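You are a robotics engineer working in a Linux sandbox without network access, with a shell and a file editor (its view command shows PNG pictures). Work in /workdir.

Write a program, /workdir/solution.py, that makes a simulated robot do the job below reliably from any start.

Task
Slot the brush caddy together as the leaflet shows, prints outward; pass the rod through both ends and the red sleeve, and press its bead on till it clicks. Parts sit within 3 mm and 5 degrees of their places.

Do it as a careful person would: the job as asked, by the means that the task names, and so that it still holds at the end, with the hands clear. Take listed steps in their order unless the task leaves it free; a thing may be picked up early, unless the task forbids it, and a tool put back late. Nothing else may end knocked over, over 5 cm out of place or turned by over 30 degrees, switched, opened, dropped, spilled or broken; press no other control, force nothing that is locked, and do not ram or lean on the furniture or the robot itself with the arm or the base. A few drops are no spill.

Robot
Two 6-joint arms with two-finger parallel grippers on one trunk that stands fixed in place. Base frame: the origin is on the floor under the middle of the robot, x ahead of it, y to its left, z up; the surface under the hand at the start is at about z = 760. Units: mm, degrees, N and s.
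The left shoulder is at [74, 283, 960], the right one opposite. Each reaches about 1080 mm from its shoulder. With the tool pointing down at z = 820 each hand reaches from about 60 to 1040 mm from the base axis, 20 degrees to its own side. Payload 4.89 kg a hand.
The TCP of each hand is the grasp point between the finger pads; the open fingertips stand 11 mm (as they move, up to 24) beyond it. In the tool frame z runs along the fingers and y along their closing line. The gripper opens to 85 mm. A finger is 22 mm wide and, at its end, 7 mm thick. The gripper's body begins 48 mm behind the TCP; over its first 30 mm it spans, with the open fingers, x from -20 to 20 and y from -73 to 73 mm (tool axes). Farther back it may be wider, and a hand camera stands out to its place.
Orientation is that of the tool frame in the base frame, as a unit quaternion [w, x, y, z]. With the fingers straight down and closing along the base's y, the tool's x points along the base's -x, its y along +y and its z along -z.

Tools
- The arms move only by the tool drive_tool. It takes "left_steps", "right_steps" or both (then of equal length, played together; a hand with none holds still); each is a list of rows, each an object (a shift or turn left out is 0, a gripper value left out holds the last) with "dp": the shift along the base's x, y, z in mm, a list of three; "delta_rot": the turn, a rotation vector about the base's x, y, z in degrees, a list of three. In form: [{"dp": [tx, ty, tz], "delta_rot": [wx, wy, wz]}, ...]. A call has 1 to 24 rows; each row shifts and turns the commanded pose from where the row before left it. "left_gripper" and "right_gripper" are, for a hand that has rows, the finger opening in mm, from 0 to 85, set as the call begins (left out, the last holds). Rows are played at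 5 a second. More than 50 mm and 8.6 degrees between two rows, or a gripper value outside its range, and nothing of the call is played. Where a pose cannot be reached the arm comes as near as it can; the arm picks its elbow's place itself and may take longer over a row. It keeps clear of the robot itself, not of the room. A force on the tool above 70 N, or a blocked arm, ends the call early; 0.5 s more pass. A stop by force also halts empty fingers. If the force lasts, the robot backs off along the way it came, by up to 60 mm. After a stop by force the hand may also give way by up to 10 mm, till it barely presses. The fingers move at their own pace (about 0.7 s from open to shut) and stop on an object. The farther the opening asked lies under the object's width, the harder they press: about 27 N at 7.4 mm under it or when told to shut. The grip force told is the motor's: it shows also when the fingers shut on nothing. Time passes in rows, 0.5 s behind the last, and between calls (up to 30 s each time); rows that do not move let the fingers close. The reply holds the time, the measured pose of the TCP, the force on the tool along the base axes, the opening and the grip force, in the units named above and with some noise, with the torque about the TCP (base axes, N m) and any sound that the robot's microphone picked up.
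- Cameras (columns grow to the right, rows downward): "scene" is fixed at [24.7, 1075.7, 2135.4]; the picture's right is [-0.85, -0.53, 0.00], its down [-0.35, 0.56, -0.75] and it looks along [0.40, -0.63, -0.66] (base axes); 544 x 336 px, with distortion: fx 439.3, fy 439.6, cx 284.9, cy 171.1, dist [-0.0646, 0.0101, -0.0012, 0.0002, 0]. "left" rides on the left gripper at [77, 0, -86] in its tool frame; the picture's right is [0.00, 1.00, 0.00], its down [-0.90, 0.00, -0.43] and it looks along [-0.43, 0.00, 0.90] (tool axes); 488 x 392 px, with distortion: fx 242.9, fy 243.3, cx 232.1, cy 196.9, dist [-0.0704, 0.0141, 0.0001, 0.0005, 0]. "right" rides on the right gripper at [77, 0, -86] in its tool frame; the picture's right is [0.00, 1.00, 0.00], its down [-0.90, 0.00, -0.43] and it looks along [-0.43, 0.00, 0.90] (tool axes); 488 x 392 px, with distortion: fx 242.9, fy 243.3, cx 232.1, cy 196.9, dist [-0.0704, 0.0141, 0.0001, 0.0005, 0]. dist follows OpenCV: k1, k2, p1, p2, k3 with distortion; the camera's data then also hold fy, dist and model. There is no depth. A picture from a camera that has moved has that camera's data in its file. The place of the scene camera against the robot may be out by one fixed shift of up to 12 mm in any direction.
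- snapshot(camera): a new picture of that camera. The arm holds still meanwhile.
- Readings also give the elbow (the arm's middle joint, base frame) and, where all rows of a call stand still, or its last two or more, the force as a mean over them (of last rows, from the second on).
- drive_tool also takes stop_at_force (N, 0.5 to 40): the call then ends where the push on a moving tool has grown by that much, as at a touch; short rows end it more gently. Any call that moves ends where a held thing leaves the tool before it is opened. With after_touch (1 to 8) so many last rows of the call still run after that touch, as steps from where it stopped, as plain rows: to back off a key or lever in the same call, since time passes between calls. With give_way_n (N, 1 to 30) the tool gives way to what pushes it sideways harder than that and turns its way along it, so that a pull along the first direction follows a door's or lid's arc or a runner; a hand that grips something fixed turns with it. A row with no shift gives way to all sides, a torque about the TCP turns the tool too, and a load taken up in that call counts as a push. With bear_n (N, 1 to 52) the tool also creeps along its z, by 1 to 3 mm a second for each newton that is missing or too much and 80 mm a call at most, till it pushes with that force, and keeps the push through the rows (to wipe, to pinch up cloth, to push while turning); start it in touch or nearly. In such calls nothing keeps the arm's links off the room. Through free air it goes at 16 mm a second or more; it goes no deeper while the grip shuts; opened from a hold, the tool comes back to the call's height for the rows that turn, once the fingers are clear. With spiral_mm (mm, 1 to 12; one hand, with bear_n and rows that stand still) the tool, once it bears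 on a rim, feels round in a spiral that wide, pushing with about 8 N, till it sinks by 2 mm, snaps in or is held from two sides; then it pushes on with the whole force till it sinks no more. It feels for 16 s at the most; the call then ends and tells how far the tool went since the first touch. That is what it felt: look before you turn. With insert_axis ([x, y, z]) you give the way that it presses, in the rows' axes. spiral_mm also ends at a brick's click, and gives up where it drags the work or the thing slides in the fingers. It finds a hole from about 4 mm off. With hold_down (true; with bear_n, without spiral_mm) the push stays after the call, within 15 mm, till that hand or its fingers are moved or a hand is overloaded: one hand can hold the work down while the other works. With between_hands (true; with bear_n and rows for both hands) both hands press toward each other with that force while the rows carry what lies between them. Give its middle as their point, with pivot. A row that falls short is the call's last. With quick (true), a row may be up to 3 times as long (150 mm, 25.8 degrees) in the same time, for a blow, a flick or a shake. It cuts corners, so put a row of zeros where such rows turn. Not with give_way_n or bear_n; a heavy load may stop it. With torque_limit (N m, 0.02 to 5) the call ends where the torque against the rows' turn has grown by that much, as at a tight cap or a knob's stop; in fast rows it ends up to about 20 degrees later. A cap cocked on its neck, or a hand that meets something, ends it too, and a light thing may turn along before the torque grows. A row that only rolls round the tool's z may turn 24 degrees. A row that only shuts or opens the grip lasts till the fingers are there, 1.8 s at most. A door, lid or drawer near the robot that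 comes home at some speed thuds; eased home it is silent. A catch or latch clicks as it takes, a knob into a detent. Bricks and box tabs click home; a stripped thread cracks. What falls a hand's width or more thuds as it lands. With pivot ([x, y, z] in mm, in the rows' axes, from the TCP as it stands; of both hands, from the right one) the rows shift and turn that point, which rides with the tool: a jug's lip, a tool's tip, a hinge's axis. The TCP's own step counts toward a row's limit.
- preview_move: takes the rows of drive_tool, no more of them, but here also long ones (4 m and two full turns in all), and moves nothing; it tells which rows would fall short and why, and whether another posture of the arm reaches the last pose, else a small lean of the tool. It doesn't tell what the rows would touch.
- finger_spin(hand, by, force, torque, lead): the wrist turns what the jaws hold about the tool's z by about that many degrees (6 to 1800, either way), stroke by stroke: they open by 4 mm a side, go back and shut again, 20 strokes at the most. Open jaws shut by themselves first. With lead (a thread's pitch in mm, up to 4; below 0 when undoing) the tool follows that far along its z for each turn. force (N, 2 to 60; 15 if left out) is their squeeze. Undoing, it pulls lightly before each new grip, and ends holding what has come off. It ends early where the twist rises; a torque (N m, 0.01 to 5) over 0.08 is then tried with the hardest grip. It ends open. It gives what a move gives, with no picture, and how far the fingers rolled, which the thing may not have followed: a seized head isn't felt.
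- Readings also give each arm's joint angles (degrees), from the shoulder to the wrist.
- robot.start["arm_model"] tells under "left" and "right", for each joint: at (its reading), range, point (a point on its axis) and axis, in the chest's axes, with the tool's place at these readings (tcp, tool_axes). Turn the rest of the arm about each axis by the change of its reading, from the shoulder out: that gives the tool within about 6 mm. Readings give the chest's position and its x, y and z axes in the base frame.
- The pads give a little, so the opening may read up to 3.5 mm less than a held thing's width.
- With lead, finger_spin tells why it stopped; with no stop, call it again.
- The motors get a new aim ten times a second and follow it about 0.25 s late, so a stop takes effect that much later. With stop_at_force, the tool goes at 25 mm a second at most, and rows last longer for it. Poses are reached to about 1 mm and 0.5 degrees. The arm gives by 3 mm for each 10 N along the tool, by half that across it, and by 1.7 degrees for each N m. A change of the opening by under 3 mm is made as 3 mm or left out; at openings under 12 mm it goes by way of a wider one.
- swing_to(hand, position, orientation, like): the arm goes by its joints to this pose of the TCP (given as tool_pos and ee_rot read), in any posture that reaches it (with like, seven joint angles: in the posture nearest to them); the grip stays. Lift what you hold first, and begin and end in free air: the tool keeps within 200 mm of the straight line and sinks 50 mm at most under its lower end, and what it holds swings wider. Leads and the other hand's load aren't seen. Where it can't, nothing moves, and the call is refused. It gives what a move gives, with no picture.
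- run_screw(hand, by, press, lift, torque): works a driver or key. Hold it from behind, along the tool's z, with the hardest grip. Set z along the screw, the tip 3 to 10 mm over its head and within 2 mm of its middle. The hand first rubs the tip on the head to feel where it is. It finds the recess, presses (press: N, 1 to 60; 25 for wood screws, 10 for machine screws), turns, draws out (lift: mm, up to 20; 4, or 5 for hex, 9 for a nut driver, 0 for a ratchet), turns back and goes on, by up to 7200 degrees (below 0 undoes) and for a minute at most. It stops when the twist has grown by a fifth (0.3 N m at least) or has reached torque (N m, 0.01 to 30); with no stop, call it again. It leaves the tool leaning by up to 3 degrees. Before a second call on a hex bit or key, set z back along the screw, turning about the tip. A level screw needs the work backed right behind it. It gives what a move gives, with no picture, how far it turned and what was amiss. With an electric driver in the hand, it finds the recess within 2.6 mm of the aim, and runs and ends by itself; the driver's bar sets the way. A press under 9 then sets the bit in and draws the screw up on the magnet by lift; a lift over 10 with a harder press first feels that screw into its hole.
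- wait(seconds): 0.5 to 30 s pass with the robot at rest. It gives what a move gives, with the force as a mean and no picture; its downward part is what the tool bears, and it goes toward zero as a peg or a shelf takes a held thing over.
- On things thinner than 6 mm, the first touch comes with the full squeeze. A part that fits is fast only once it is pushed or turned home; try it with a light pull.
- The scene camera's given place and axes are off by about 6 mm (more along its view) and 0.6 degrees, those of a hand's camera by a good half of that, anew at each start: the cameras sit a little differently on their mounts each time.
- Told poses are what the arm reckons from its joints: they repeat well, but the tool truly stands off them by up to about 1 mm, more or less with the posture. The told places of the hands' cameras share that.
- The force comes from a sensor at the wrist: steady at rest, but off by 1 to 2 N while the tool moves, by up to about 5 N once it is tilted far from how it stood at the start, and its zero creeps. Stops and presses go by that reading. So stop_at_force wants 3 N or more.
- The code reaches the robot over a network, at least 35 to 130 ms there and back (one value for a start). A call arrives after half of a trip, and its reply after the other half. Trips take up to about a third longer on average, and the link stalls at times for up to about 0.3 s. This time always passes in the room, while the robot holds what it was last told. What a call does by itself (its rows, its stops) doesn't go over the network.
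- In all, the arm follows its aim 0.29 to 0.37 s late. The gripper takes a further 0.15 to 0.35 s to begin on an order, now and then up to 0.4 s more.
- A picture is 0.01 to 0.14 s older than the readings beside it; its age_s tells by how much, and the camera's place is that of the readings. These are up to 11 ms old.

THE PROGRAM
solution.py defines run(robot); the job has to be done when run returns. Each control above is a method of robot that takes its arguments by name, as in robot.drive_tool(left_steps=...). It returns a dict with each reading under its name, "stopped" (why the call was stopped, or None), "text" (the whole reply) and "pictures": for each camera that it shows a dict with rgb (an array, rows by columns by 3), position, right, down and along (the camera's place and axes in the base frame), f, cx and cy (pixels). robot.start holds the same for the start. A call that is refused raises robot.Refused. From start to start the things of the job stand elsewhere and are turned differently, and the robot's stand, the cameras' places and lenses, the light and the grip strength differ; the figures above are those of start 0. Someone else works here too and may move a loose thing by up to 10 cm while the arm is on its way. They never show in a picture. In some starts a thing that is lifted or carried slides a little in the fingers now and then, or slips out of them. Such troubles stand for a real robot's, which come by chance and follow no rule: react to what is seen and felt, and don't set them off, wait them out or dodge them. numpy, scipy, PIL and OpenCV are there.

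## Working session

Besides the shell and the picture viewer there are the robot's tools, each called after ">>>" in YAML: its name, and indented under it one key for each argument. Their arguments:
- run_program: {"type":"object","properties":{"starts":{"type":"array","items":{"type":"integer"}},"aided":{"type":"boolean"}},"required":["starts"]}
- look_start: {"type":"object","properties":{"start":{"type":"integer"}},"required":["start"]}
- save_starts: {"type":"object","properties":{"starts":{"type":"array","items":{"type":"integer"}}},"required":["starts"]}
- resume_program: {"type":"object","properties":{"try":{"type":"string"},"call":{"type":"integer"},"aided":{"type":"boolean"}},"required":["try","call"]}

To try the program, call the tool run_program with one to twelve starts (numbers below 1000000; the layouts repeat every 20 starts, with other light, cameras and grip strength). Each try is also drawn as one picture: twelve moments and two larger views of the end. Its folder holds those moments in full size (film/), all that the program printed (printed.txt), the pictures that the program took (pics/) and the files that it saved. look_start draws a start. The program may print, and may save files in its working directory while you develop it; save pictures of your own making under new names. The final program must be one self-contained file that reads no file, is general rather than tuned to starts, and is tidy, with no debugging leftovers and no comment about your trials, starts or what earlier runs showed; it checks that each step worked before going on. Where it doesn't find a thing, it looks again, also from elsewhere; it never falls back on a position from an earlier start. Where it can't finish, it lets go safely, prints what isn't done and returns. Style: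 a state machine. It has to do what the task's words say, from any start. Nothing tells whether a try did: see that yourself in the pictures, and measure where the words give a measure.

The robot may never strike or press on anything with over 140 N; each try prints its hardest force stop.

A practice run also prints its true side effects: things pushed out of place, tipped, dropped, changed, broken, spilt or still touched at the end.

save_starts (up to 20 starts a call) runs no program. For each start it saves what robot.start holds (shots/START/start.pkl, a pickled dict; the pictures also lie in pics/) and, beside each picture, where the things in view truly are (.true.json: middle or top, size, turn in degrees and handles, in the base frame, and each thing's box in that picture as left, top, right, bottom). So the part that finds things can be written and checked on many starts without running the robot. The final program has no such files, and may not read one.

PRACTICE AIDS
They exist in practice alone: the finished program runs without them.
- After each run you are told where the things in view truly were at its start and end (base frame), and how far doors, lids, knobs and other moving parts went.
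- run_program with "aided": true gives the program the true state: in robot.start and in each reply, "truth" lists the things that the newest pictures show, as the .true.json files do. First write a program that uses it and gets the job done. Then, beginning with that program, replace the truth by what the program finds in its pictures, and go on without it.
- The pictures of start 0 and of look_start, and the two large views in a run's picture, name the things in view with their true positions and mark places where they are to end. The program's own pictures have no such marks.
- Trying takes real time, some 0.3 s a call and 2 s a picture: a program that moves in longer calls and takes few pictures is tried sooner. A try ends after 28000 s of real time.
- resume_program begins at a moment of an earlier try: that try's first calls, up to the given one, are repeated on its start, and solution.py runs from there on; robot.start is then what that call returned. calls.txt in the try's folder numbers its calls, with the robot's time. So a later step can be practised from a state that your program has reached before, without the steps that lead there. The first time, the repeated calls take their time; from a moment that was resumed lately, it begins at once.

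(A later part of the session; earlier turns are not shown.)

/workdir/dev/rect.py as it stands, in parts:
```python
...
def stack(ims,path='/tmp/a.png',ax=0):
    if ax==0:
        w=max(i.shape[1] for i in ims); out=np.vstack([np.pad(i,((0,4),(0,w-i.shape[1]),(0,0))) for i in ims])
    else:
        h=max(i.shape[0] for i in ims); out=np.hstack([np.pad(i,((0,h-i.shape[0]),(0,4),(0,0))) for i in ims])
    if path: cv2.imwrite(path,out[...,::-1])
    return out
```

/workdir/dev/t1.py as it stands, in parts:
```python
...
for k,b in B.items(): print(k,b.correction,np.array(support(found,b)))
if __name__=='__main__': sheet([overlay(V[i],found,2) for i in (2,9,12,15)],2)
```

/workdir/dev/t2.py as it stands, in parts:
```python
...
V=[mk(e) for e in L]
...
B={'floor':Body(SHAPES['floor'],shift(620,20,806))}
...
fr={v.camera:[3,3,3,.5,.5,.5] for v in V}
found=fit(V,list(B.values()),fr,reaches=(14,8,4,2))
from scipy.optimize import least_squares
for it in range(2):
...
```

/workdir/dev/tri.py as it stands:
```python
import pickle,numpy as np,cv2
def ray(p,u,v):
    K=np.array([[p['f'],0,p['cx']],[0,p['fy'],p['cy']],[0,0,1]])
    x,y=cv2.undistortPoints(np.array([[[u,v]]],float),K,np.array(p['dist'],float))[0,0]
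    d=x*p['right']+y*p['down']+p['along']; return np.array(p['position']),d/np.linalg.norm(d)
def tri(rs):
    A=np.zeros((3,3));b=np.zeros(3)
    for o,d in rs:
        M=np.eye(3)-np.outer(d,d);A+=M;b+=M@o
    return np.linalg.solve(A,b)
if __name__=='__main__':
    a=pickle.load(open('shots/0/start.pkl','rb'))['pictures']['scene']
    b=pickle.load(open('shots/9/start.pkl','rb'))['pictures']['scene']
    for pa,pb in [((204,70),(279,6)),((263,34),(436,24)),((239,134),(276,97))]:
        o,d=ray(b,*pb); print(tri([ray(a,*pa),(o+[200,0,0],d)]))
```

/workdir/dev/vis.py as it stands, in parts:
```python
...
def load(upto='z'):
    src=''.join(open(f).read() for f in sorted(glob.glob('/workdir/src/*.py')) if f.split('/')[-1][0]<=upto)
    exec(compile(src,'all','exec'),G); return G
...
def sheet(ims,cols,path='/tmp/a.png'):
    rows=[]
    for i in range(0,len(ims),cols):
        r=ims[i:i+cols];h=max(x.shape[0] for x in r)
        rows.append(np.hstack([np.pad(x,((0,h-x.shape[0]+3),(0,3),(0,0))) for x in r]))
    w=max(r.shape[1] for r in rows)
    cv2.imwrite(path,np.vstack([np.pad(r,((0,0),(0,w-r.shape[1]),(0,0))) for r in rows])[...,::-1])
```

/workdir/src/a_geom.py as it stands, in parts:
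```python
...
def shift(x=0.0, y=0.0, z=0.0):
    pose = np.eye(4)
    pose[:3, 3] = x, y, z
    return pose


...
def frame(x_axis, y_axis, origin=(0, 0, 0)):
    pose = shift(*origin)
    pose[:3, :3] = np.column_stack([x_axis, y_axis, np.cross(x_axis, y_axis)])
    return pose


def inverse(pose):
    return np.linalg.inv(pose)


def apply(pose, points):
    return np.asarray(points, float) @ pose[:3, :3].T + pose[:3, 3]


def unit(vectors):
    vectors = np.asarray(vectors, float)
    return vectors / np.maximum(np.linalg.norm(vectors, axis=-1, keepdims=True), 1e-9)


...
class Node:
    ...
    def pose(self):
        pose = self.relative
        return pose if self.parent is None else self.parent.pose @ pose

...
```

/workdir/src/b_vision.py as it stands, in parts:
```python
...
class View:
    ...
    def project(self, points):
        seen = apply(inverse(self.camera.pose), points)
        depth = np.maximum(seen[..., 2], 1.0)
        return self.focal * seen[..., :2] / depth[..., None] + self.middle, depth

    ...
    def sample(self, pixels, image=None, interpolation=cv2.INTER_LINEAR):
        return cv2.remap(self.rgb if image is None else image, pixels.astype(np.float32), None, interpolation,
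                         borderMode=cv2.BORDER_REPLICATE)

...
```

```bash
cd /workdir; cat > dev/t3.py <<'E'
src=open('dev/t2.py').read().split('from scipy.optimize')[0]; exec(src)
fr.update({b:[.5,.5,.5,.3,.3,.3] for k,b in B.items() if k!='floor'});fr[B['rod']]=[1,1,3,1,1,0]
found=fit(V,list(B.values()),fr,reaches=(3,2))
def rectv(v,T,ur,vr,sc,outl=(),gain=1.2):
    U,W=np.meshgrid(np.arange(ur[0],ur[1],1/sc),np.arange(vr[1],vr[0],-1/sc))
    im=np.clip(v.sample(v.project(apply(T,np.stack([U,W,0*U],-1)))[0],interpolation=cv2.INTER_CUBIC)*gain,0,255).astype(np.uint8)
    for o in outl:
        o=np.array(o,float)
        for a,b in zip(o,np.roll(o,-1,0)):
            for t in np.linspace(0,1,max(2,int(np.linalg.norm(b-a)*1.2))):
                p=a+(b-a)*t;cv2.circle(im,(int(round((p[0]-ur[0])*sc)),int(round((vr[1]-p[1])*sc))),1,(0,255,0),-1)
    for a in np.arange(np.ceil(ur[0]/5)*5,ur[1],5): cv2.putText(im,str(int(a)),(int((a-ur[0])*sc)-8,12),0,.35,(255,255,0));cv2.line(im,(int((a-ur[0])*sc),14),(int((a-ur[0])*sc),22),(255,255,0))
    for b in np.arange(np.ceil(vr[0]/5)*5,vr[1],5): cv2.putText(im,'-'+str(int(b)),(0,int((vr[1]-b)*sc)+4),0,.35,(255,255,0))
    return im
def turned(v,b,ur,sc=14):
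    T=b.pose;e=apply(inverse(T),v.camera.pose[:3,3]);n=unit([e[0],e[1],0]);o=b.shape.outlines[0]
    return rectv(v,T@frame(Z,np.cross(n,Z)),ur,(-14,14),sc,[o[:,::-1],o[:,::-1]*[1,-1]])
if __name__=='__main__':
  ims=[turned(V[6],B['rod'],(170,205)),turned(V[7],B['rod'],(-16,20)),turned(V[13],B['bead'],(-16,16)),turned(V[6],B['sleeve'],(65,90))]
  ims+=[rectv(V[10],B['sleeve'].pose@shift(0,0,80.5),(-14,14),(-14,14),14,[arc(0,0,r,0,360,30) for r in (6,8,11)],1.8),
  rectv(V[3],B['sleeve'].pose@shift(0,0,80.5),(-14,14),(-14,14),14,[arc(0,0,r,0,360,30) for r in (6,8,11)],1.8),
  rectv(V[15],B['bead'].pose@shift(0,0,11),(-14,14),(-14,14),14,[arc(0,0,r,0,360,30) for r in (4,9)],2),
  rectv(V[10],B['rod'].pose@frame(Z,Y),(175,205),(-14,14),14,[],1.2)]
  o=SHAPES['end'].outlines
  ims+=[rectv(V[16],B['e2'].pose@shift(0,0,-3),(-65,65),(0,150),5,o),rectv(V[12],B['e1'].pose@shift(0,0,3),(-65,65),(0,150),5,o),rectv(V[0],B['e2'].pose@shift(0,0,3),(-65,65),(0,150),5,o)]
  print({k:b.correction for k,b in B.items()})
  sheet(ims,4)
E
python3 dev/t3.py
```

```text
{'floor': array([0., 0., 0., 0., 0., 0.]), 'e1': array([ 0.27,  0.84,  0.28, -0.17,  0.09, -0.04]), 'e2': array([ 0.19,  0.65,  0.21,  0.02, -0.01,  0.12]), 'l': array([-0.24,  0.14, -0.03, -0.05, -0.01,  0.07]), 's1': array([-0.13,  0.04,  0.07, -0.02, -0.03,  0.02]), 's2': array([-0.15,  0.08,  0.1 ,  0.07, -0.01, -0.01]), 'd1': array([ 0.29, -0.04, -0.23,  0.13, -0.13,  0.  ]), 'd2': array([ 0.63,  0.08,  0.06,  0.33, -0.19,  0.06]), 'd3': array([ 0.69, -0.26,  0.13,  0.36, -0.06, -0.11]), 'sleeve': array([ 0.01,  0.01,  0.2 ,  0.07,  0.03, -0.  ]), 'rod': array([ 0.48, -1.72,  0.53,  0.08, -0.05,  0.  ]), 'bead': array([ 0.1 , -0.25,  0.25, -0.01, -0.08,  0.  ])}
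```

View /tmp/a.png

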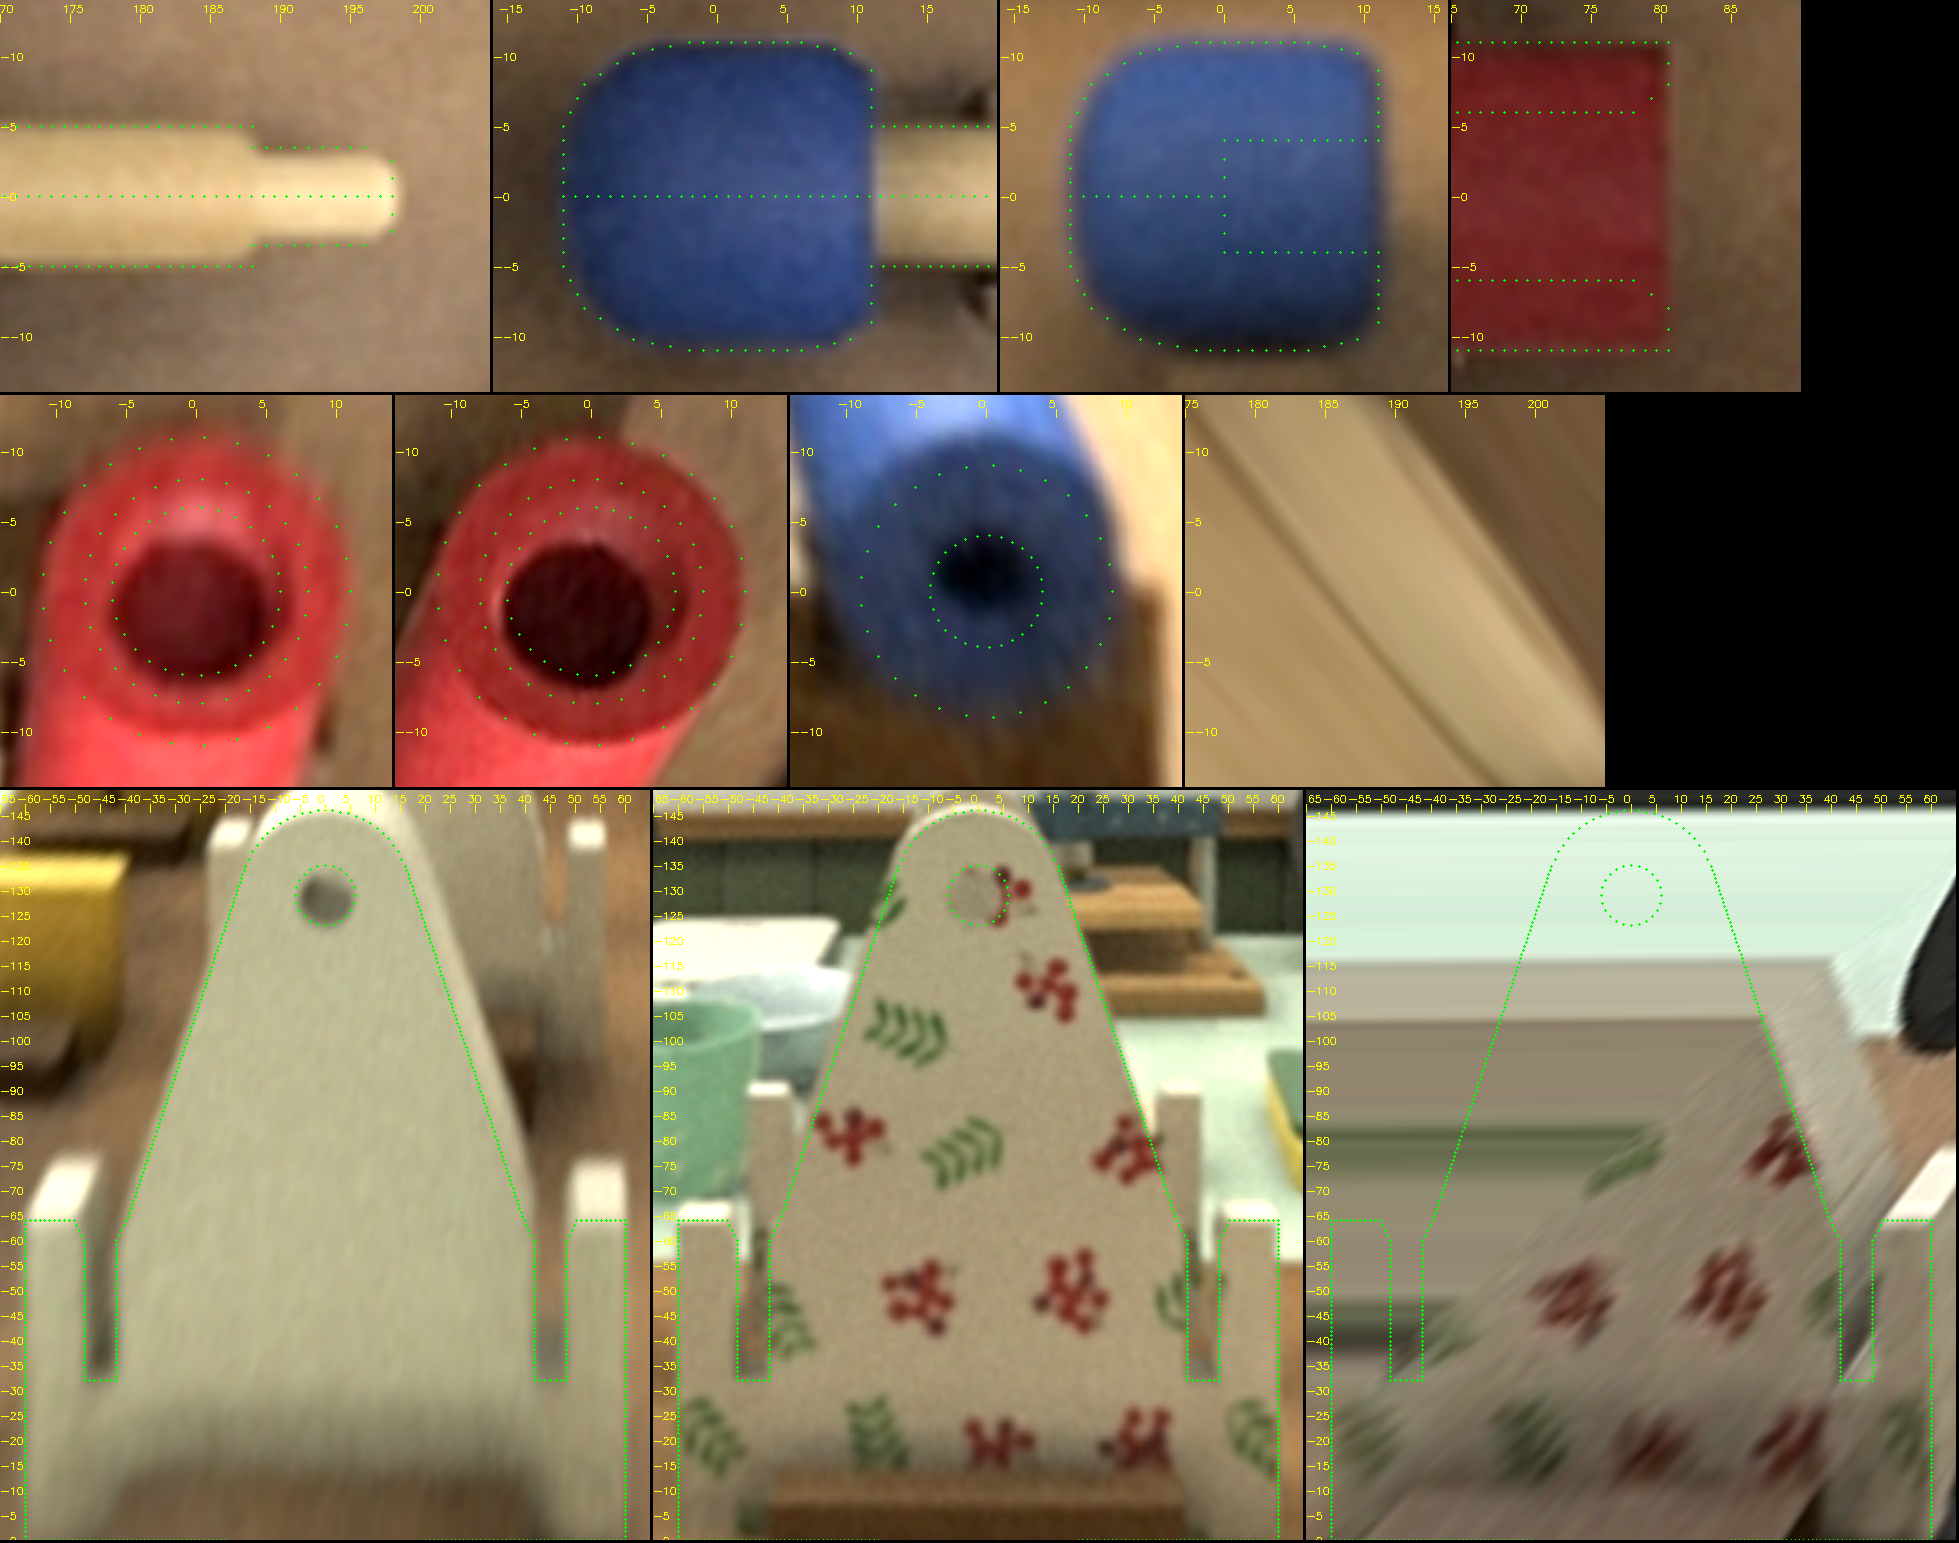

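```bash
cd /workdir; cat > /tmp/t.py <<'E'
import sys; sys.path.insert(0,'dev')
from tri import *
from rect import *
P=lambda s:pickle.load(open(f'shots/{s}/start.pkl','rb'))['pictures']
a=P(0)['scene'];r=P(0)['right']
def onz(p,u,v,z):
    o,d=ray(p,u,v);return o+d*(z-o[2])/d[2]
print('table corner',onz(a,403,161,760),onz(r,15,60,760))
print('skirting foot',onz(a,487,296,0),onz(a,535,328,0))
print('skirting foot r',onz(r,138,50,0),onz(r,133,2,0))
print('socket',tri([ray(a,321.5,101),ray(r,15,335)]))
print('microwave front',onz(r,165,303,775),onz(r,275,303,775))
E
python3 /tmp/t.py
```

```text
table corner [ 404.72893227 -605.4902639   760.        ] [ 406.96147826 -556.32585053  760.        ]
skirting foot [-219.09958528 -671.12285073    0.        ] [-492.72794202 -604.72607301    0.        ]
skirting foot r [ 312.68844066 -600.87511625    0.        ] [ 134.09162691 -597.57871078    0.        ]
socket [ 868.24855514 -601.45952553  938.53025141]
microwave front [ 955.77267784 -359.52751737  775.        ] [954.99031267 -80.08190436 775.        ]
```

```bash
cd /workdir; ls; ls dev src runs; cat src/a_geom.py
```

```text
dev
pics
runs
shots
show_true.py
solution.py
src
start0
dev:
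base.py
e1.py
e2.py
e3.py
e4.py
e5.py
mont.py
rect.py
t1.py
t2.py
t3.py
tri.py
vis.py

runs:
002_start0
003_start0
004_start0
005_start0
006_start0

src:
a_geom.py
b_vision.py
"""Assemble the brush caddy in the leaflet's order.

Units are mm, degrees and N. A pose is a 4 x 4 matrix. The caddy's frame lies in the middle of the floor's top face,
x across the floor (away from the robot), y along it (to the left), z up.
"""
from functools import lru_cache
from itertools import product

import cv2
import numpy as np
from scipy.ndimage import distance_transform_edt
from scipy.spatial import cKDTree
from scipy.spatial.transform import Rotation

X, Y, Z = np.eye(3)


# ---------------------------------------------------------------------------------------------------------------------
# Poses

def shift(x=0.0, y=0.0, z=0.0):
    pose = np.eye(4)
    pose[:3, 3] = x, y, z
    return pose


def turn(x=0.0, y=0.0, z=0.0):
    pose = np.eye(4)
    pose[:3, :3] = Rotation.from_rotvec([x, y, z], degrees=True).as_matrix()
    return pose


def frame(x_axis, y_axis, origin=(0, 0, 0)):
    pose = shift(*origin)
    pose[:3, :3] = np.column_stack([x_axis, y_axis, np.cross(x_axis, y_axis)])
    return pose


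def inverse(pose):
    return np.linalg.inv(pose)


def apply(pose, points):
    return np.asarray(points, float) @ pose[:3, :3].T + pose[:3, 3]


def unit(vectors):
    vectors = np.asarray(vectors, float)
    return vectors / np.maximum(np.linalg.norm(vectors, axis=-1, keepdims=True), 1e-9)


def rotation_between(a, b):
    """The rotation vector, about the base's axes, that turns pose a into pose b."""
    return Rotation.from_matrix(b[:3, :3] @ a[:3, :3].T).as_rotvec(degrees=True)


class Node:
    """A pose relative to its parent, with a correction that a fit may adjust."""

    def __init__(self, local, parent=None):
        self.local, self.parent, self.correction = np.array(local), parent, np.zeros(6)

    @property
    def pose(self):
        pose = self.relative
        return pose if self.parent is None else self.parent.pose @ pose

    @property
    def relative(self):
        if not self.correction.any():
            return self.local
        return self.local @ shift(*self.correction[:3]) @ turn(*self.correction[3:])

    def put(self, pose, parent=None):
        self.local = np.array(pose) if parent is None else inverse(parent.pose) @ pose
        self.parent, self.correction = parent, np.zeros(6)

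    def commit(self):
        self.local, self.correction = self.relative, np.zeros(6)

    def chain(self):
        return [self] + (self.parent.chain() if self.parent else [])


# ---------------------------------------------------------------------------------------------------------------------
# Shapes

class Shape:
    """A solid made from flat outlines: the first runs anticlockwise, the others are holes and run clockwise."""

    CELL, BORDER = 0.25, 24.0

    def __init__(self, *outlines):
        self.outlines = [np.array(outline, float) for outline in outlines]
        self.corner = self.outlines[0].min(0) - self.BORDER
        size = np.ceil((self.outlines[0].max(0) + self.BORDER - self.corner) / self.CELL).astype(int)
        solid = np.zeros(size[::-1], np.uint8)
        cv2.fillPoly(solid, [np.round((o - self.corner) / self.CELL * 16).astype(np.int32) for o in self.outlines],
                     1, shift=4)
        self.field = self.CELL * np.where(solid, 1 - distance_transform_edt(solid), distance_transform_edt(1 - solid))

    def flat_distance(self, a, b):
        column = np.clip(np.rint((a - self.corner[0]) / self.CELL), 0, self.field.shape[1] - 1).astype(int)
        row = np.clip(np.rint((b - self.corner[1]) / self.CELL), 0, self.field.shape[0] - 1).astype(int)
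        return self.field[row, column]

    def outline_samples(self, spacing):
        """Points along the outlines, with their directions and outward normals."""
        points, directions = [], []
        for outline in self.outlines:
            for a, b in zip(outline, np.roll(outline, -1, 0)):
                count = max(1, round(np.linalg.norm(b - a) / spacing))
                points.append(a + (b - a) * (np.arange(count)[:, None] + 0.5) / count)
                directions.append(np.tile(unit(b - a), (count, 1)))
        directions = np.vstack(directions)
        return np.vstack(points), directions, directions[:, ::-1] * [1, -1]

    def outline_corners(self):
        """The outlines' corners, with the outward normals of the sides before and after each."""
        after = [unit(np.roll(o, -1, 0) - o)[:, ::-1] * [1, -1] for o in self.outlines]
        return np.vstack(self.outlines), np.vstack([np.roll(n, 1, 0) for n in after]), np.vstack(after)

    def hides(self, points, eye, margin, skip):
        """Whether the solid, grown by margin, lies between the eye and each point (from skip mm in front of it)."""
        rays = eye - points
        length = np.linalg.norm(rays, axis=1)
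        rays = rays / length[:, None]
        rays[np.abs(rays) < 1e-9] = 1e-9
        a, b = (self.low - margin - points) / rays, (self.high + margin - points) / rays
        enter = np.maximum(np.minimum(a, b).max(1), skip)
        leave = np.minimum(np.maximum(a, b).min(1), length)
        hidden = enter < leave
        if hidden.any():
            count = int(np.clip((leave - enter)[hidden].max() / 3, 5, 40))
            along = enter[hidden, None] + (leave - enter)[hidden, None] * (np.arange(count) + 0.5) / count
            probes = points[hidden, None] + along[..., None] * rays[hidden, None]
            hidden[hidden] = (self.distance(probes) < margin).any(1)
        return hidden


class Slab(Shape):
    """An outline in x and y, drawn out along z to a thickness."""

    def __init__(self, thickness, *outlines):
        super().__init__(*outlines)
        self.half = thickness / 2
        self.low = np.append(self.outlines[0].min(0), -self.half)
        self.high = np.append(self.outlines[0].max(0), self.half)
        self.rim = [np.pad(a, ((0, 0), (0, 1))) for a in self.outline_samples(1.0)]
        corners, before, after = (np.pad(a, ((0, 0), (0, 1))) for a in self.outline_corners())
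        sharp = np.cross(before, after)[:, 2] > 0.8
        levels = np.arange(1.5 - self.half, self.half - 1)
        self.ribs = ((corners[sharp, None] + levels[:, None] * Z).reshape(-1, 3),
                     np.repeat(before[sharp], len(levels), 0), np.repeat(after[sharp], len(levels), 0))

    def distance(self, points):
        flat, deep = self.flat_distance(points[..., 0], points[..., 1]), np.abs(points[..., 2]) - self.half
        return np.where((flat > 0) & (deep > 0), np.hypot(flat, deep), np.maximum(flat, deep))

    def edges(self, eye):
        """Points on the edges that face the eye, with their directions and the way out of the solid."""
        points, directions, normals = self.rim
        side_seen = np.sum((eye - points) * normals, 1) > 0
        found = []
        for face in (1, -1):
            keep = side_seen | (face * eye[2] > self.half)
            found.append((points[keep] + face * self.half * Z, directions[keep], normals[keep] + face * Z))
        points, before, after = self.ribs
        keep = (np.sum((eye - points) * before, 1) > 0) | (np.sum((eye - points) * after, 1) > 0)
        found.append((points[keep], np.tile(Z, (keep.sum(), 1)), (before + after)[keep]))
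        return [np.vstack(column) for column in zip(*found)]

    def surface(self, spacing):
        rim = self.outline_samples(spacing)[0]
        grid = np.array(list(product(*(np.arange(a + spacing / 2, b, spacing)
                                       for a, b in zip(self.low[:2], self.high[:2]))))).reshape(-1, 2)
        inner = grid[self.flat_distance(*grid.T) < 0]
        levels = np.linspace(-self.half, self.half, 1 + max(1, round(2 * self.half / spacing)))
        return np.array([(*p, z) for z in levels for p in rim] + [(*p, z) for z in levels[[0, -1]] for p in inner])


class Turned(Shape):
    """An outline in radius and z, turned about z."""

    def __init__(self, outline):
        outline = np.array(outline, float)
        super().__init__(np.where(outline[:, :1] == 0, outline - [self.BORDER / 4, 0], outline))
        self.outlines = [outline]
        radius = outline[:, 0].max()
        self.low = np.array([-radius, -radius, outline[:, 1].min()])
        self.high = np.array([radius, radius, outline[:, 1].max()])
        self.wall = self.outline_samples(1.0)
        corners, before, after = self.outline_corners()
        rings = []
        for (r, z), a, b in zip(corners, before, after):
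            if r > 0 and a[0] * b[1] - a[1] * b[0] > 0:
                out = self.round_about(np.linspace(0, 2 * np.pi, round(2 * np.pi * r), endpoint=False))
                rings.append(np.hstack([r * out + z * Z, np.cross(Z, out), a[0] * out + a[1] * Z, b[0] * out + b[1] * Z]))
        self.rings = np.hsplit(np.vstack(rings), 4)

    @staticmethod
    def round_about(angles):
        return np.column_stack([np.cos(angles), np.sin(angles), np.zeros(len(angles))])

    def distance(self, points):
        return self.flat_distance(np.hypot(points[..., 0], points[..., 1]), points[..., 2])

    def edges(self, eye):
        points, directions, before, after = self.rings
        first, second = np.sum((eye - points) * before, 1) > 0, np.sum((eye - points) * after, 1) > 0
        keep = (first != second) | (first & (np.sum(before * after, 1) < 0.3))
        found = [(points[keep], directions[keep], (before + after)[keep])]
        points, directions, normals = self.wall
        cosine = (points[:, 0] + normals[:, 1] * (points[:, 1] - eye[2]) / np.maximum(normals[:, 0], 1e-6))
        cosine /= max(np.hypot(*eye[:2]), 1e-6)
        keep = (normals[:, 0] > 0.1) & (np.abs(cosine) < 1)
        for side in (1, -1):
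            out = self.round_about(np.arctan2(eye[1], eye[0]) + side * np.arccos(cosine[keep]))
            found.append([a[keep, :1] * out + a[keep, 1:] * Z for a in (points, directions, normals)])
        return [np.vstack(column) for column in zip(*found)]

    def surface(self, spacing):
        return np.vstack([r * self.round_about(np.linspace(0, 2 * np.pi, 4 + round(2 * np.pi * r / spacing), False))
                          + z * Z for r, z in self.outline_samples(spacing)[0] if r > 0])


class Body(Node):
    def __init__(self, shape, local, parent=None):
        super().__init__(local, parent)
        self.shape = shape

    def distance(self, points):
        return self.shape.distance(apply(inverse(self.pose), points))


def mirrored(right_half):
    """A whole outline from its right half, given from the bottom upward."""
    return list(right_half) + [(-a, b) for a, b in right_half[::-1] if a != 0]


def rectangle(half_a, half_b, a=0.0, b=0.0):
    return [(a - half_a, b - half_b), (a + half_a, b - half_b), (a + half_a, b + half_b), (a - half_a, b + half_b)]


def arc(a, b, radius, first, last, count):
    return [(a + radius * np.cos(t), b + radius * np.sin(t)) for t in np.radians(np.linspace(first, last, count))]


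def slot(middle, mouth, bottom):
    """A slot with a flared mouth: cut from above it runs right to left, from below left to right."""
    way = np.sign(mouth - bottom)
    side = [(SLOT + 2, mouth), (SLOT, mouth - way * 4), (SLOT, bottom)]
    return [(middle + way * a, b) for a, b in side + [(-a, b) for a, b in side[::-1]]]


def tab(half):
    return [(half - 1, -10), (half, -8), (half, 0)]


# ---------------------------------------------------------------------------------------------------------------------
# The kit. A plate's x runs along it, its y upward from the level of the floor's top, and its z out of the print.
# The round parts have z along their bore: from the rod's head to its tip, and out of the bead's hole.

PLY, SLOT, FLOOR_THICKNESS = 6.0, 3.3, 12.0
END_Y, SIDE_X, DIVIDER_Y, HANDLE_Z = 85.0, 45.0, 41.0, 129.0
KNOB = [(0, -11), (5, -11), (8, -9.5), (10.2, -6), (11, -2), (11, 6), (10.2, 9.5), (9, 11)]
ROD_TIP, ROD_SHOULDER = 198.0, 188.0

SHAPES = {
    "floor": Slab(FLOOR_THICKNESS, rectangle(65, 105), rectangle(SLOT, 30.3)[::-1],
                  rectangle(20.3, SLOT, 0, END_Y)[::-1], rectangle(20.3, SLOT, 0, -END_Y)[::-1]),
    "end": Slab(PLY, mirrored(tab(20) + [(60, 0), (60, 64)] + slot(SIDE_X, 64, 32) + arc(0, HANDLE_Z, 17, 20, 85, 7)),
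                arc(0, HANDLE_Z, 6, 345, 0, 24)),
    "long": Slab(PLY, mirrored(tab(30) + [(81, 0), (81, 57)] + slot(DIVIDER_Y, 57, 28.5) + slot(0, 57, 28.5)[:3])),
    "side": Slab(PLY, mirrored(slot(END_Y, 0, 32.5) + [(102, 0), (102, 64), (0, 64)])),
    "short": Slab(PLY, mirrored(slot(0, 0, 28.5)[3:] + [(41, 0), (41, 56), (0, 56)])),
    "sleeve": Turned([(6, -78), (8, -80.5), (11, -80.5), (11, 80.5), (8, 80.5), (6, 78)]),
    "rod": Turned(KNOB + [(5, 11), (5, ROD_SHOULDER), (3.5, ROD_SHOULDER), (3.5, ROD_TIP - 2), (2.5, ROD_TIP),
                          (0, ROD_TIP)]),
    "bead": Turned(KNOB + [(4, 11), (4, 0), (0, 0)]),
}


# ---------------------------------------------------------------------------------------------------------------------
# The hand, in its tool frame

PAD_HALF_WIDTH = 11.0
FINGER_PLANE = frame(Y, Z)
CAMERA_PLANE = frame(Z, X)
PALM = Slab(40, mirrored([(38, -102), (42, -82), (21, -49)]))
WRIST = Turned([(0, -260), (38, -260), (38, -100), (0, -100)])
SOCKET = Slab(32, rectangle(19, 13, -101.5, -43))
CAMERA = Slab(28, [(-83, 84), (-106, 97), (-115, 73), (-126, 36), (-115, 36), (-92, 61)])


def fingertip(gap):
    """How far the fingertips stand beyond the TCP."""
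    return np.sqrt(57 ** 2 - (0.93 * max(0.0, gap / 2 - 3)) ** 2) - 33


@lru_cache(maxsize=None)
def finger_shapes(gap):
    face, tip, opened = gap / 2, fingertip(gap), gap / 85
    pad = [(0, 0), (0, -41), (13, -41), (13, -7), (7, -7), (7, 0)]
    lower = np.array([(1, -38), (13, -40), (28 + 3 * opened, -45)]) + (face, tip)
    upper = (np.array([(63, -63), (59, -71), (38, -82), (5, -84)]) * (1 - opened)
             + np.array([(72, -90), (64, -94), (38, -88), (8, -80)]) * opened)
    return Slab(2 * PAD_HALF_WIDTH, np.array(pad) + (face, tip)), Slab(33, np.vstack([lower, upper])[::-1])


def hand_shapes(gap, with_camera=True):
    """The hand's solids, each with its pose in the tool frame."""
    shapes = [(PALM, FINGER_PLANE), (WRIST, np.eye(4)), (SOCKET, CAMERA_PLANE)]
    shapes += [(shape, turn(z=side) @ FINGER_PLANE) for shape in finger_shapes(round(gap)) for side in (0, 180)]
    return shapes + [(CAMERA, CAMERA_PLANE)] * with_camera


@lru_cache(maxsize=None)
def hand_surface(gap):
    return np.vstack([apply(pose, shape.surface(12.0 if shape is WRIST else 4.0)) for shape, pose in hand_shapes(gap)])
```

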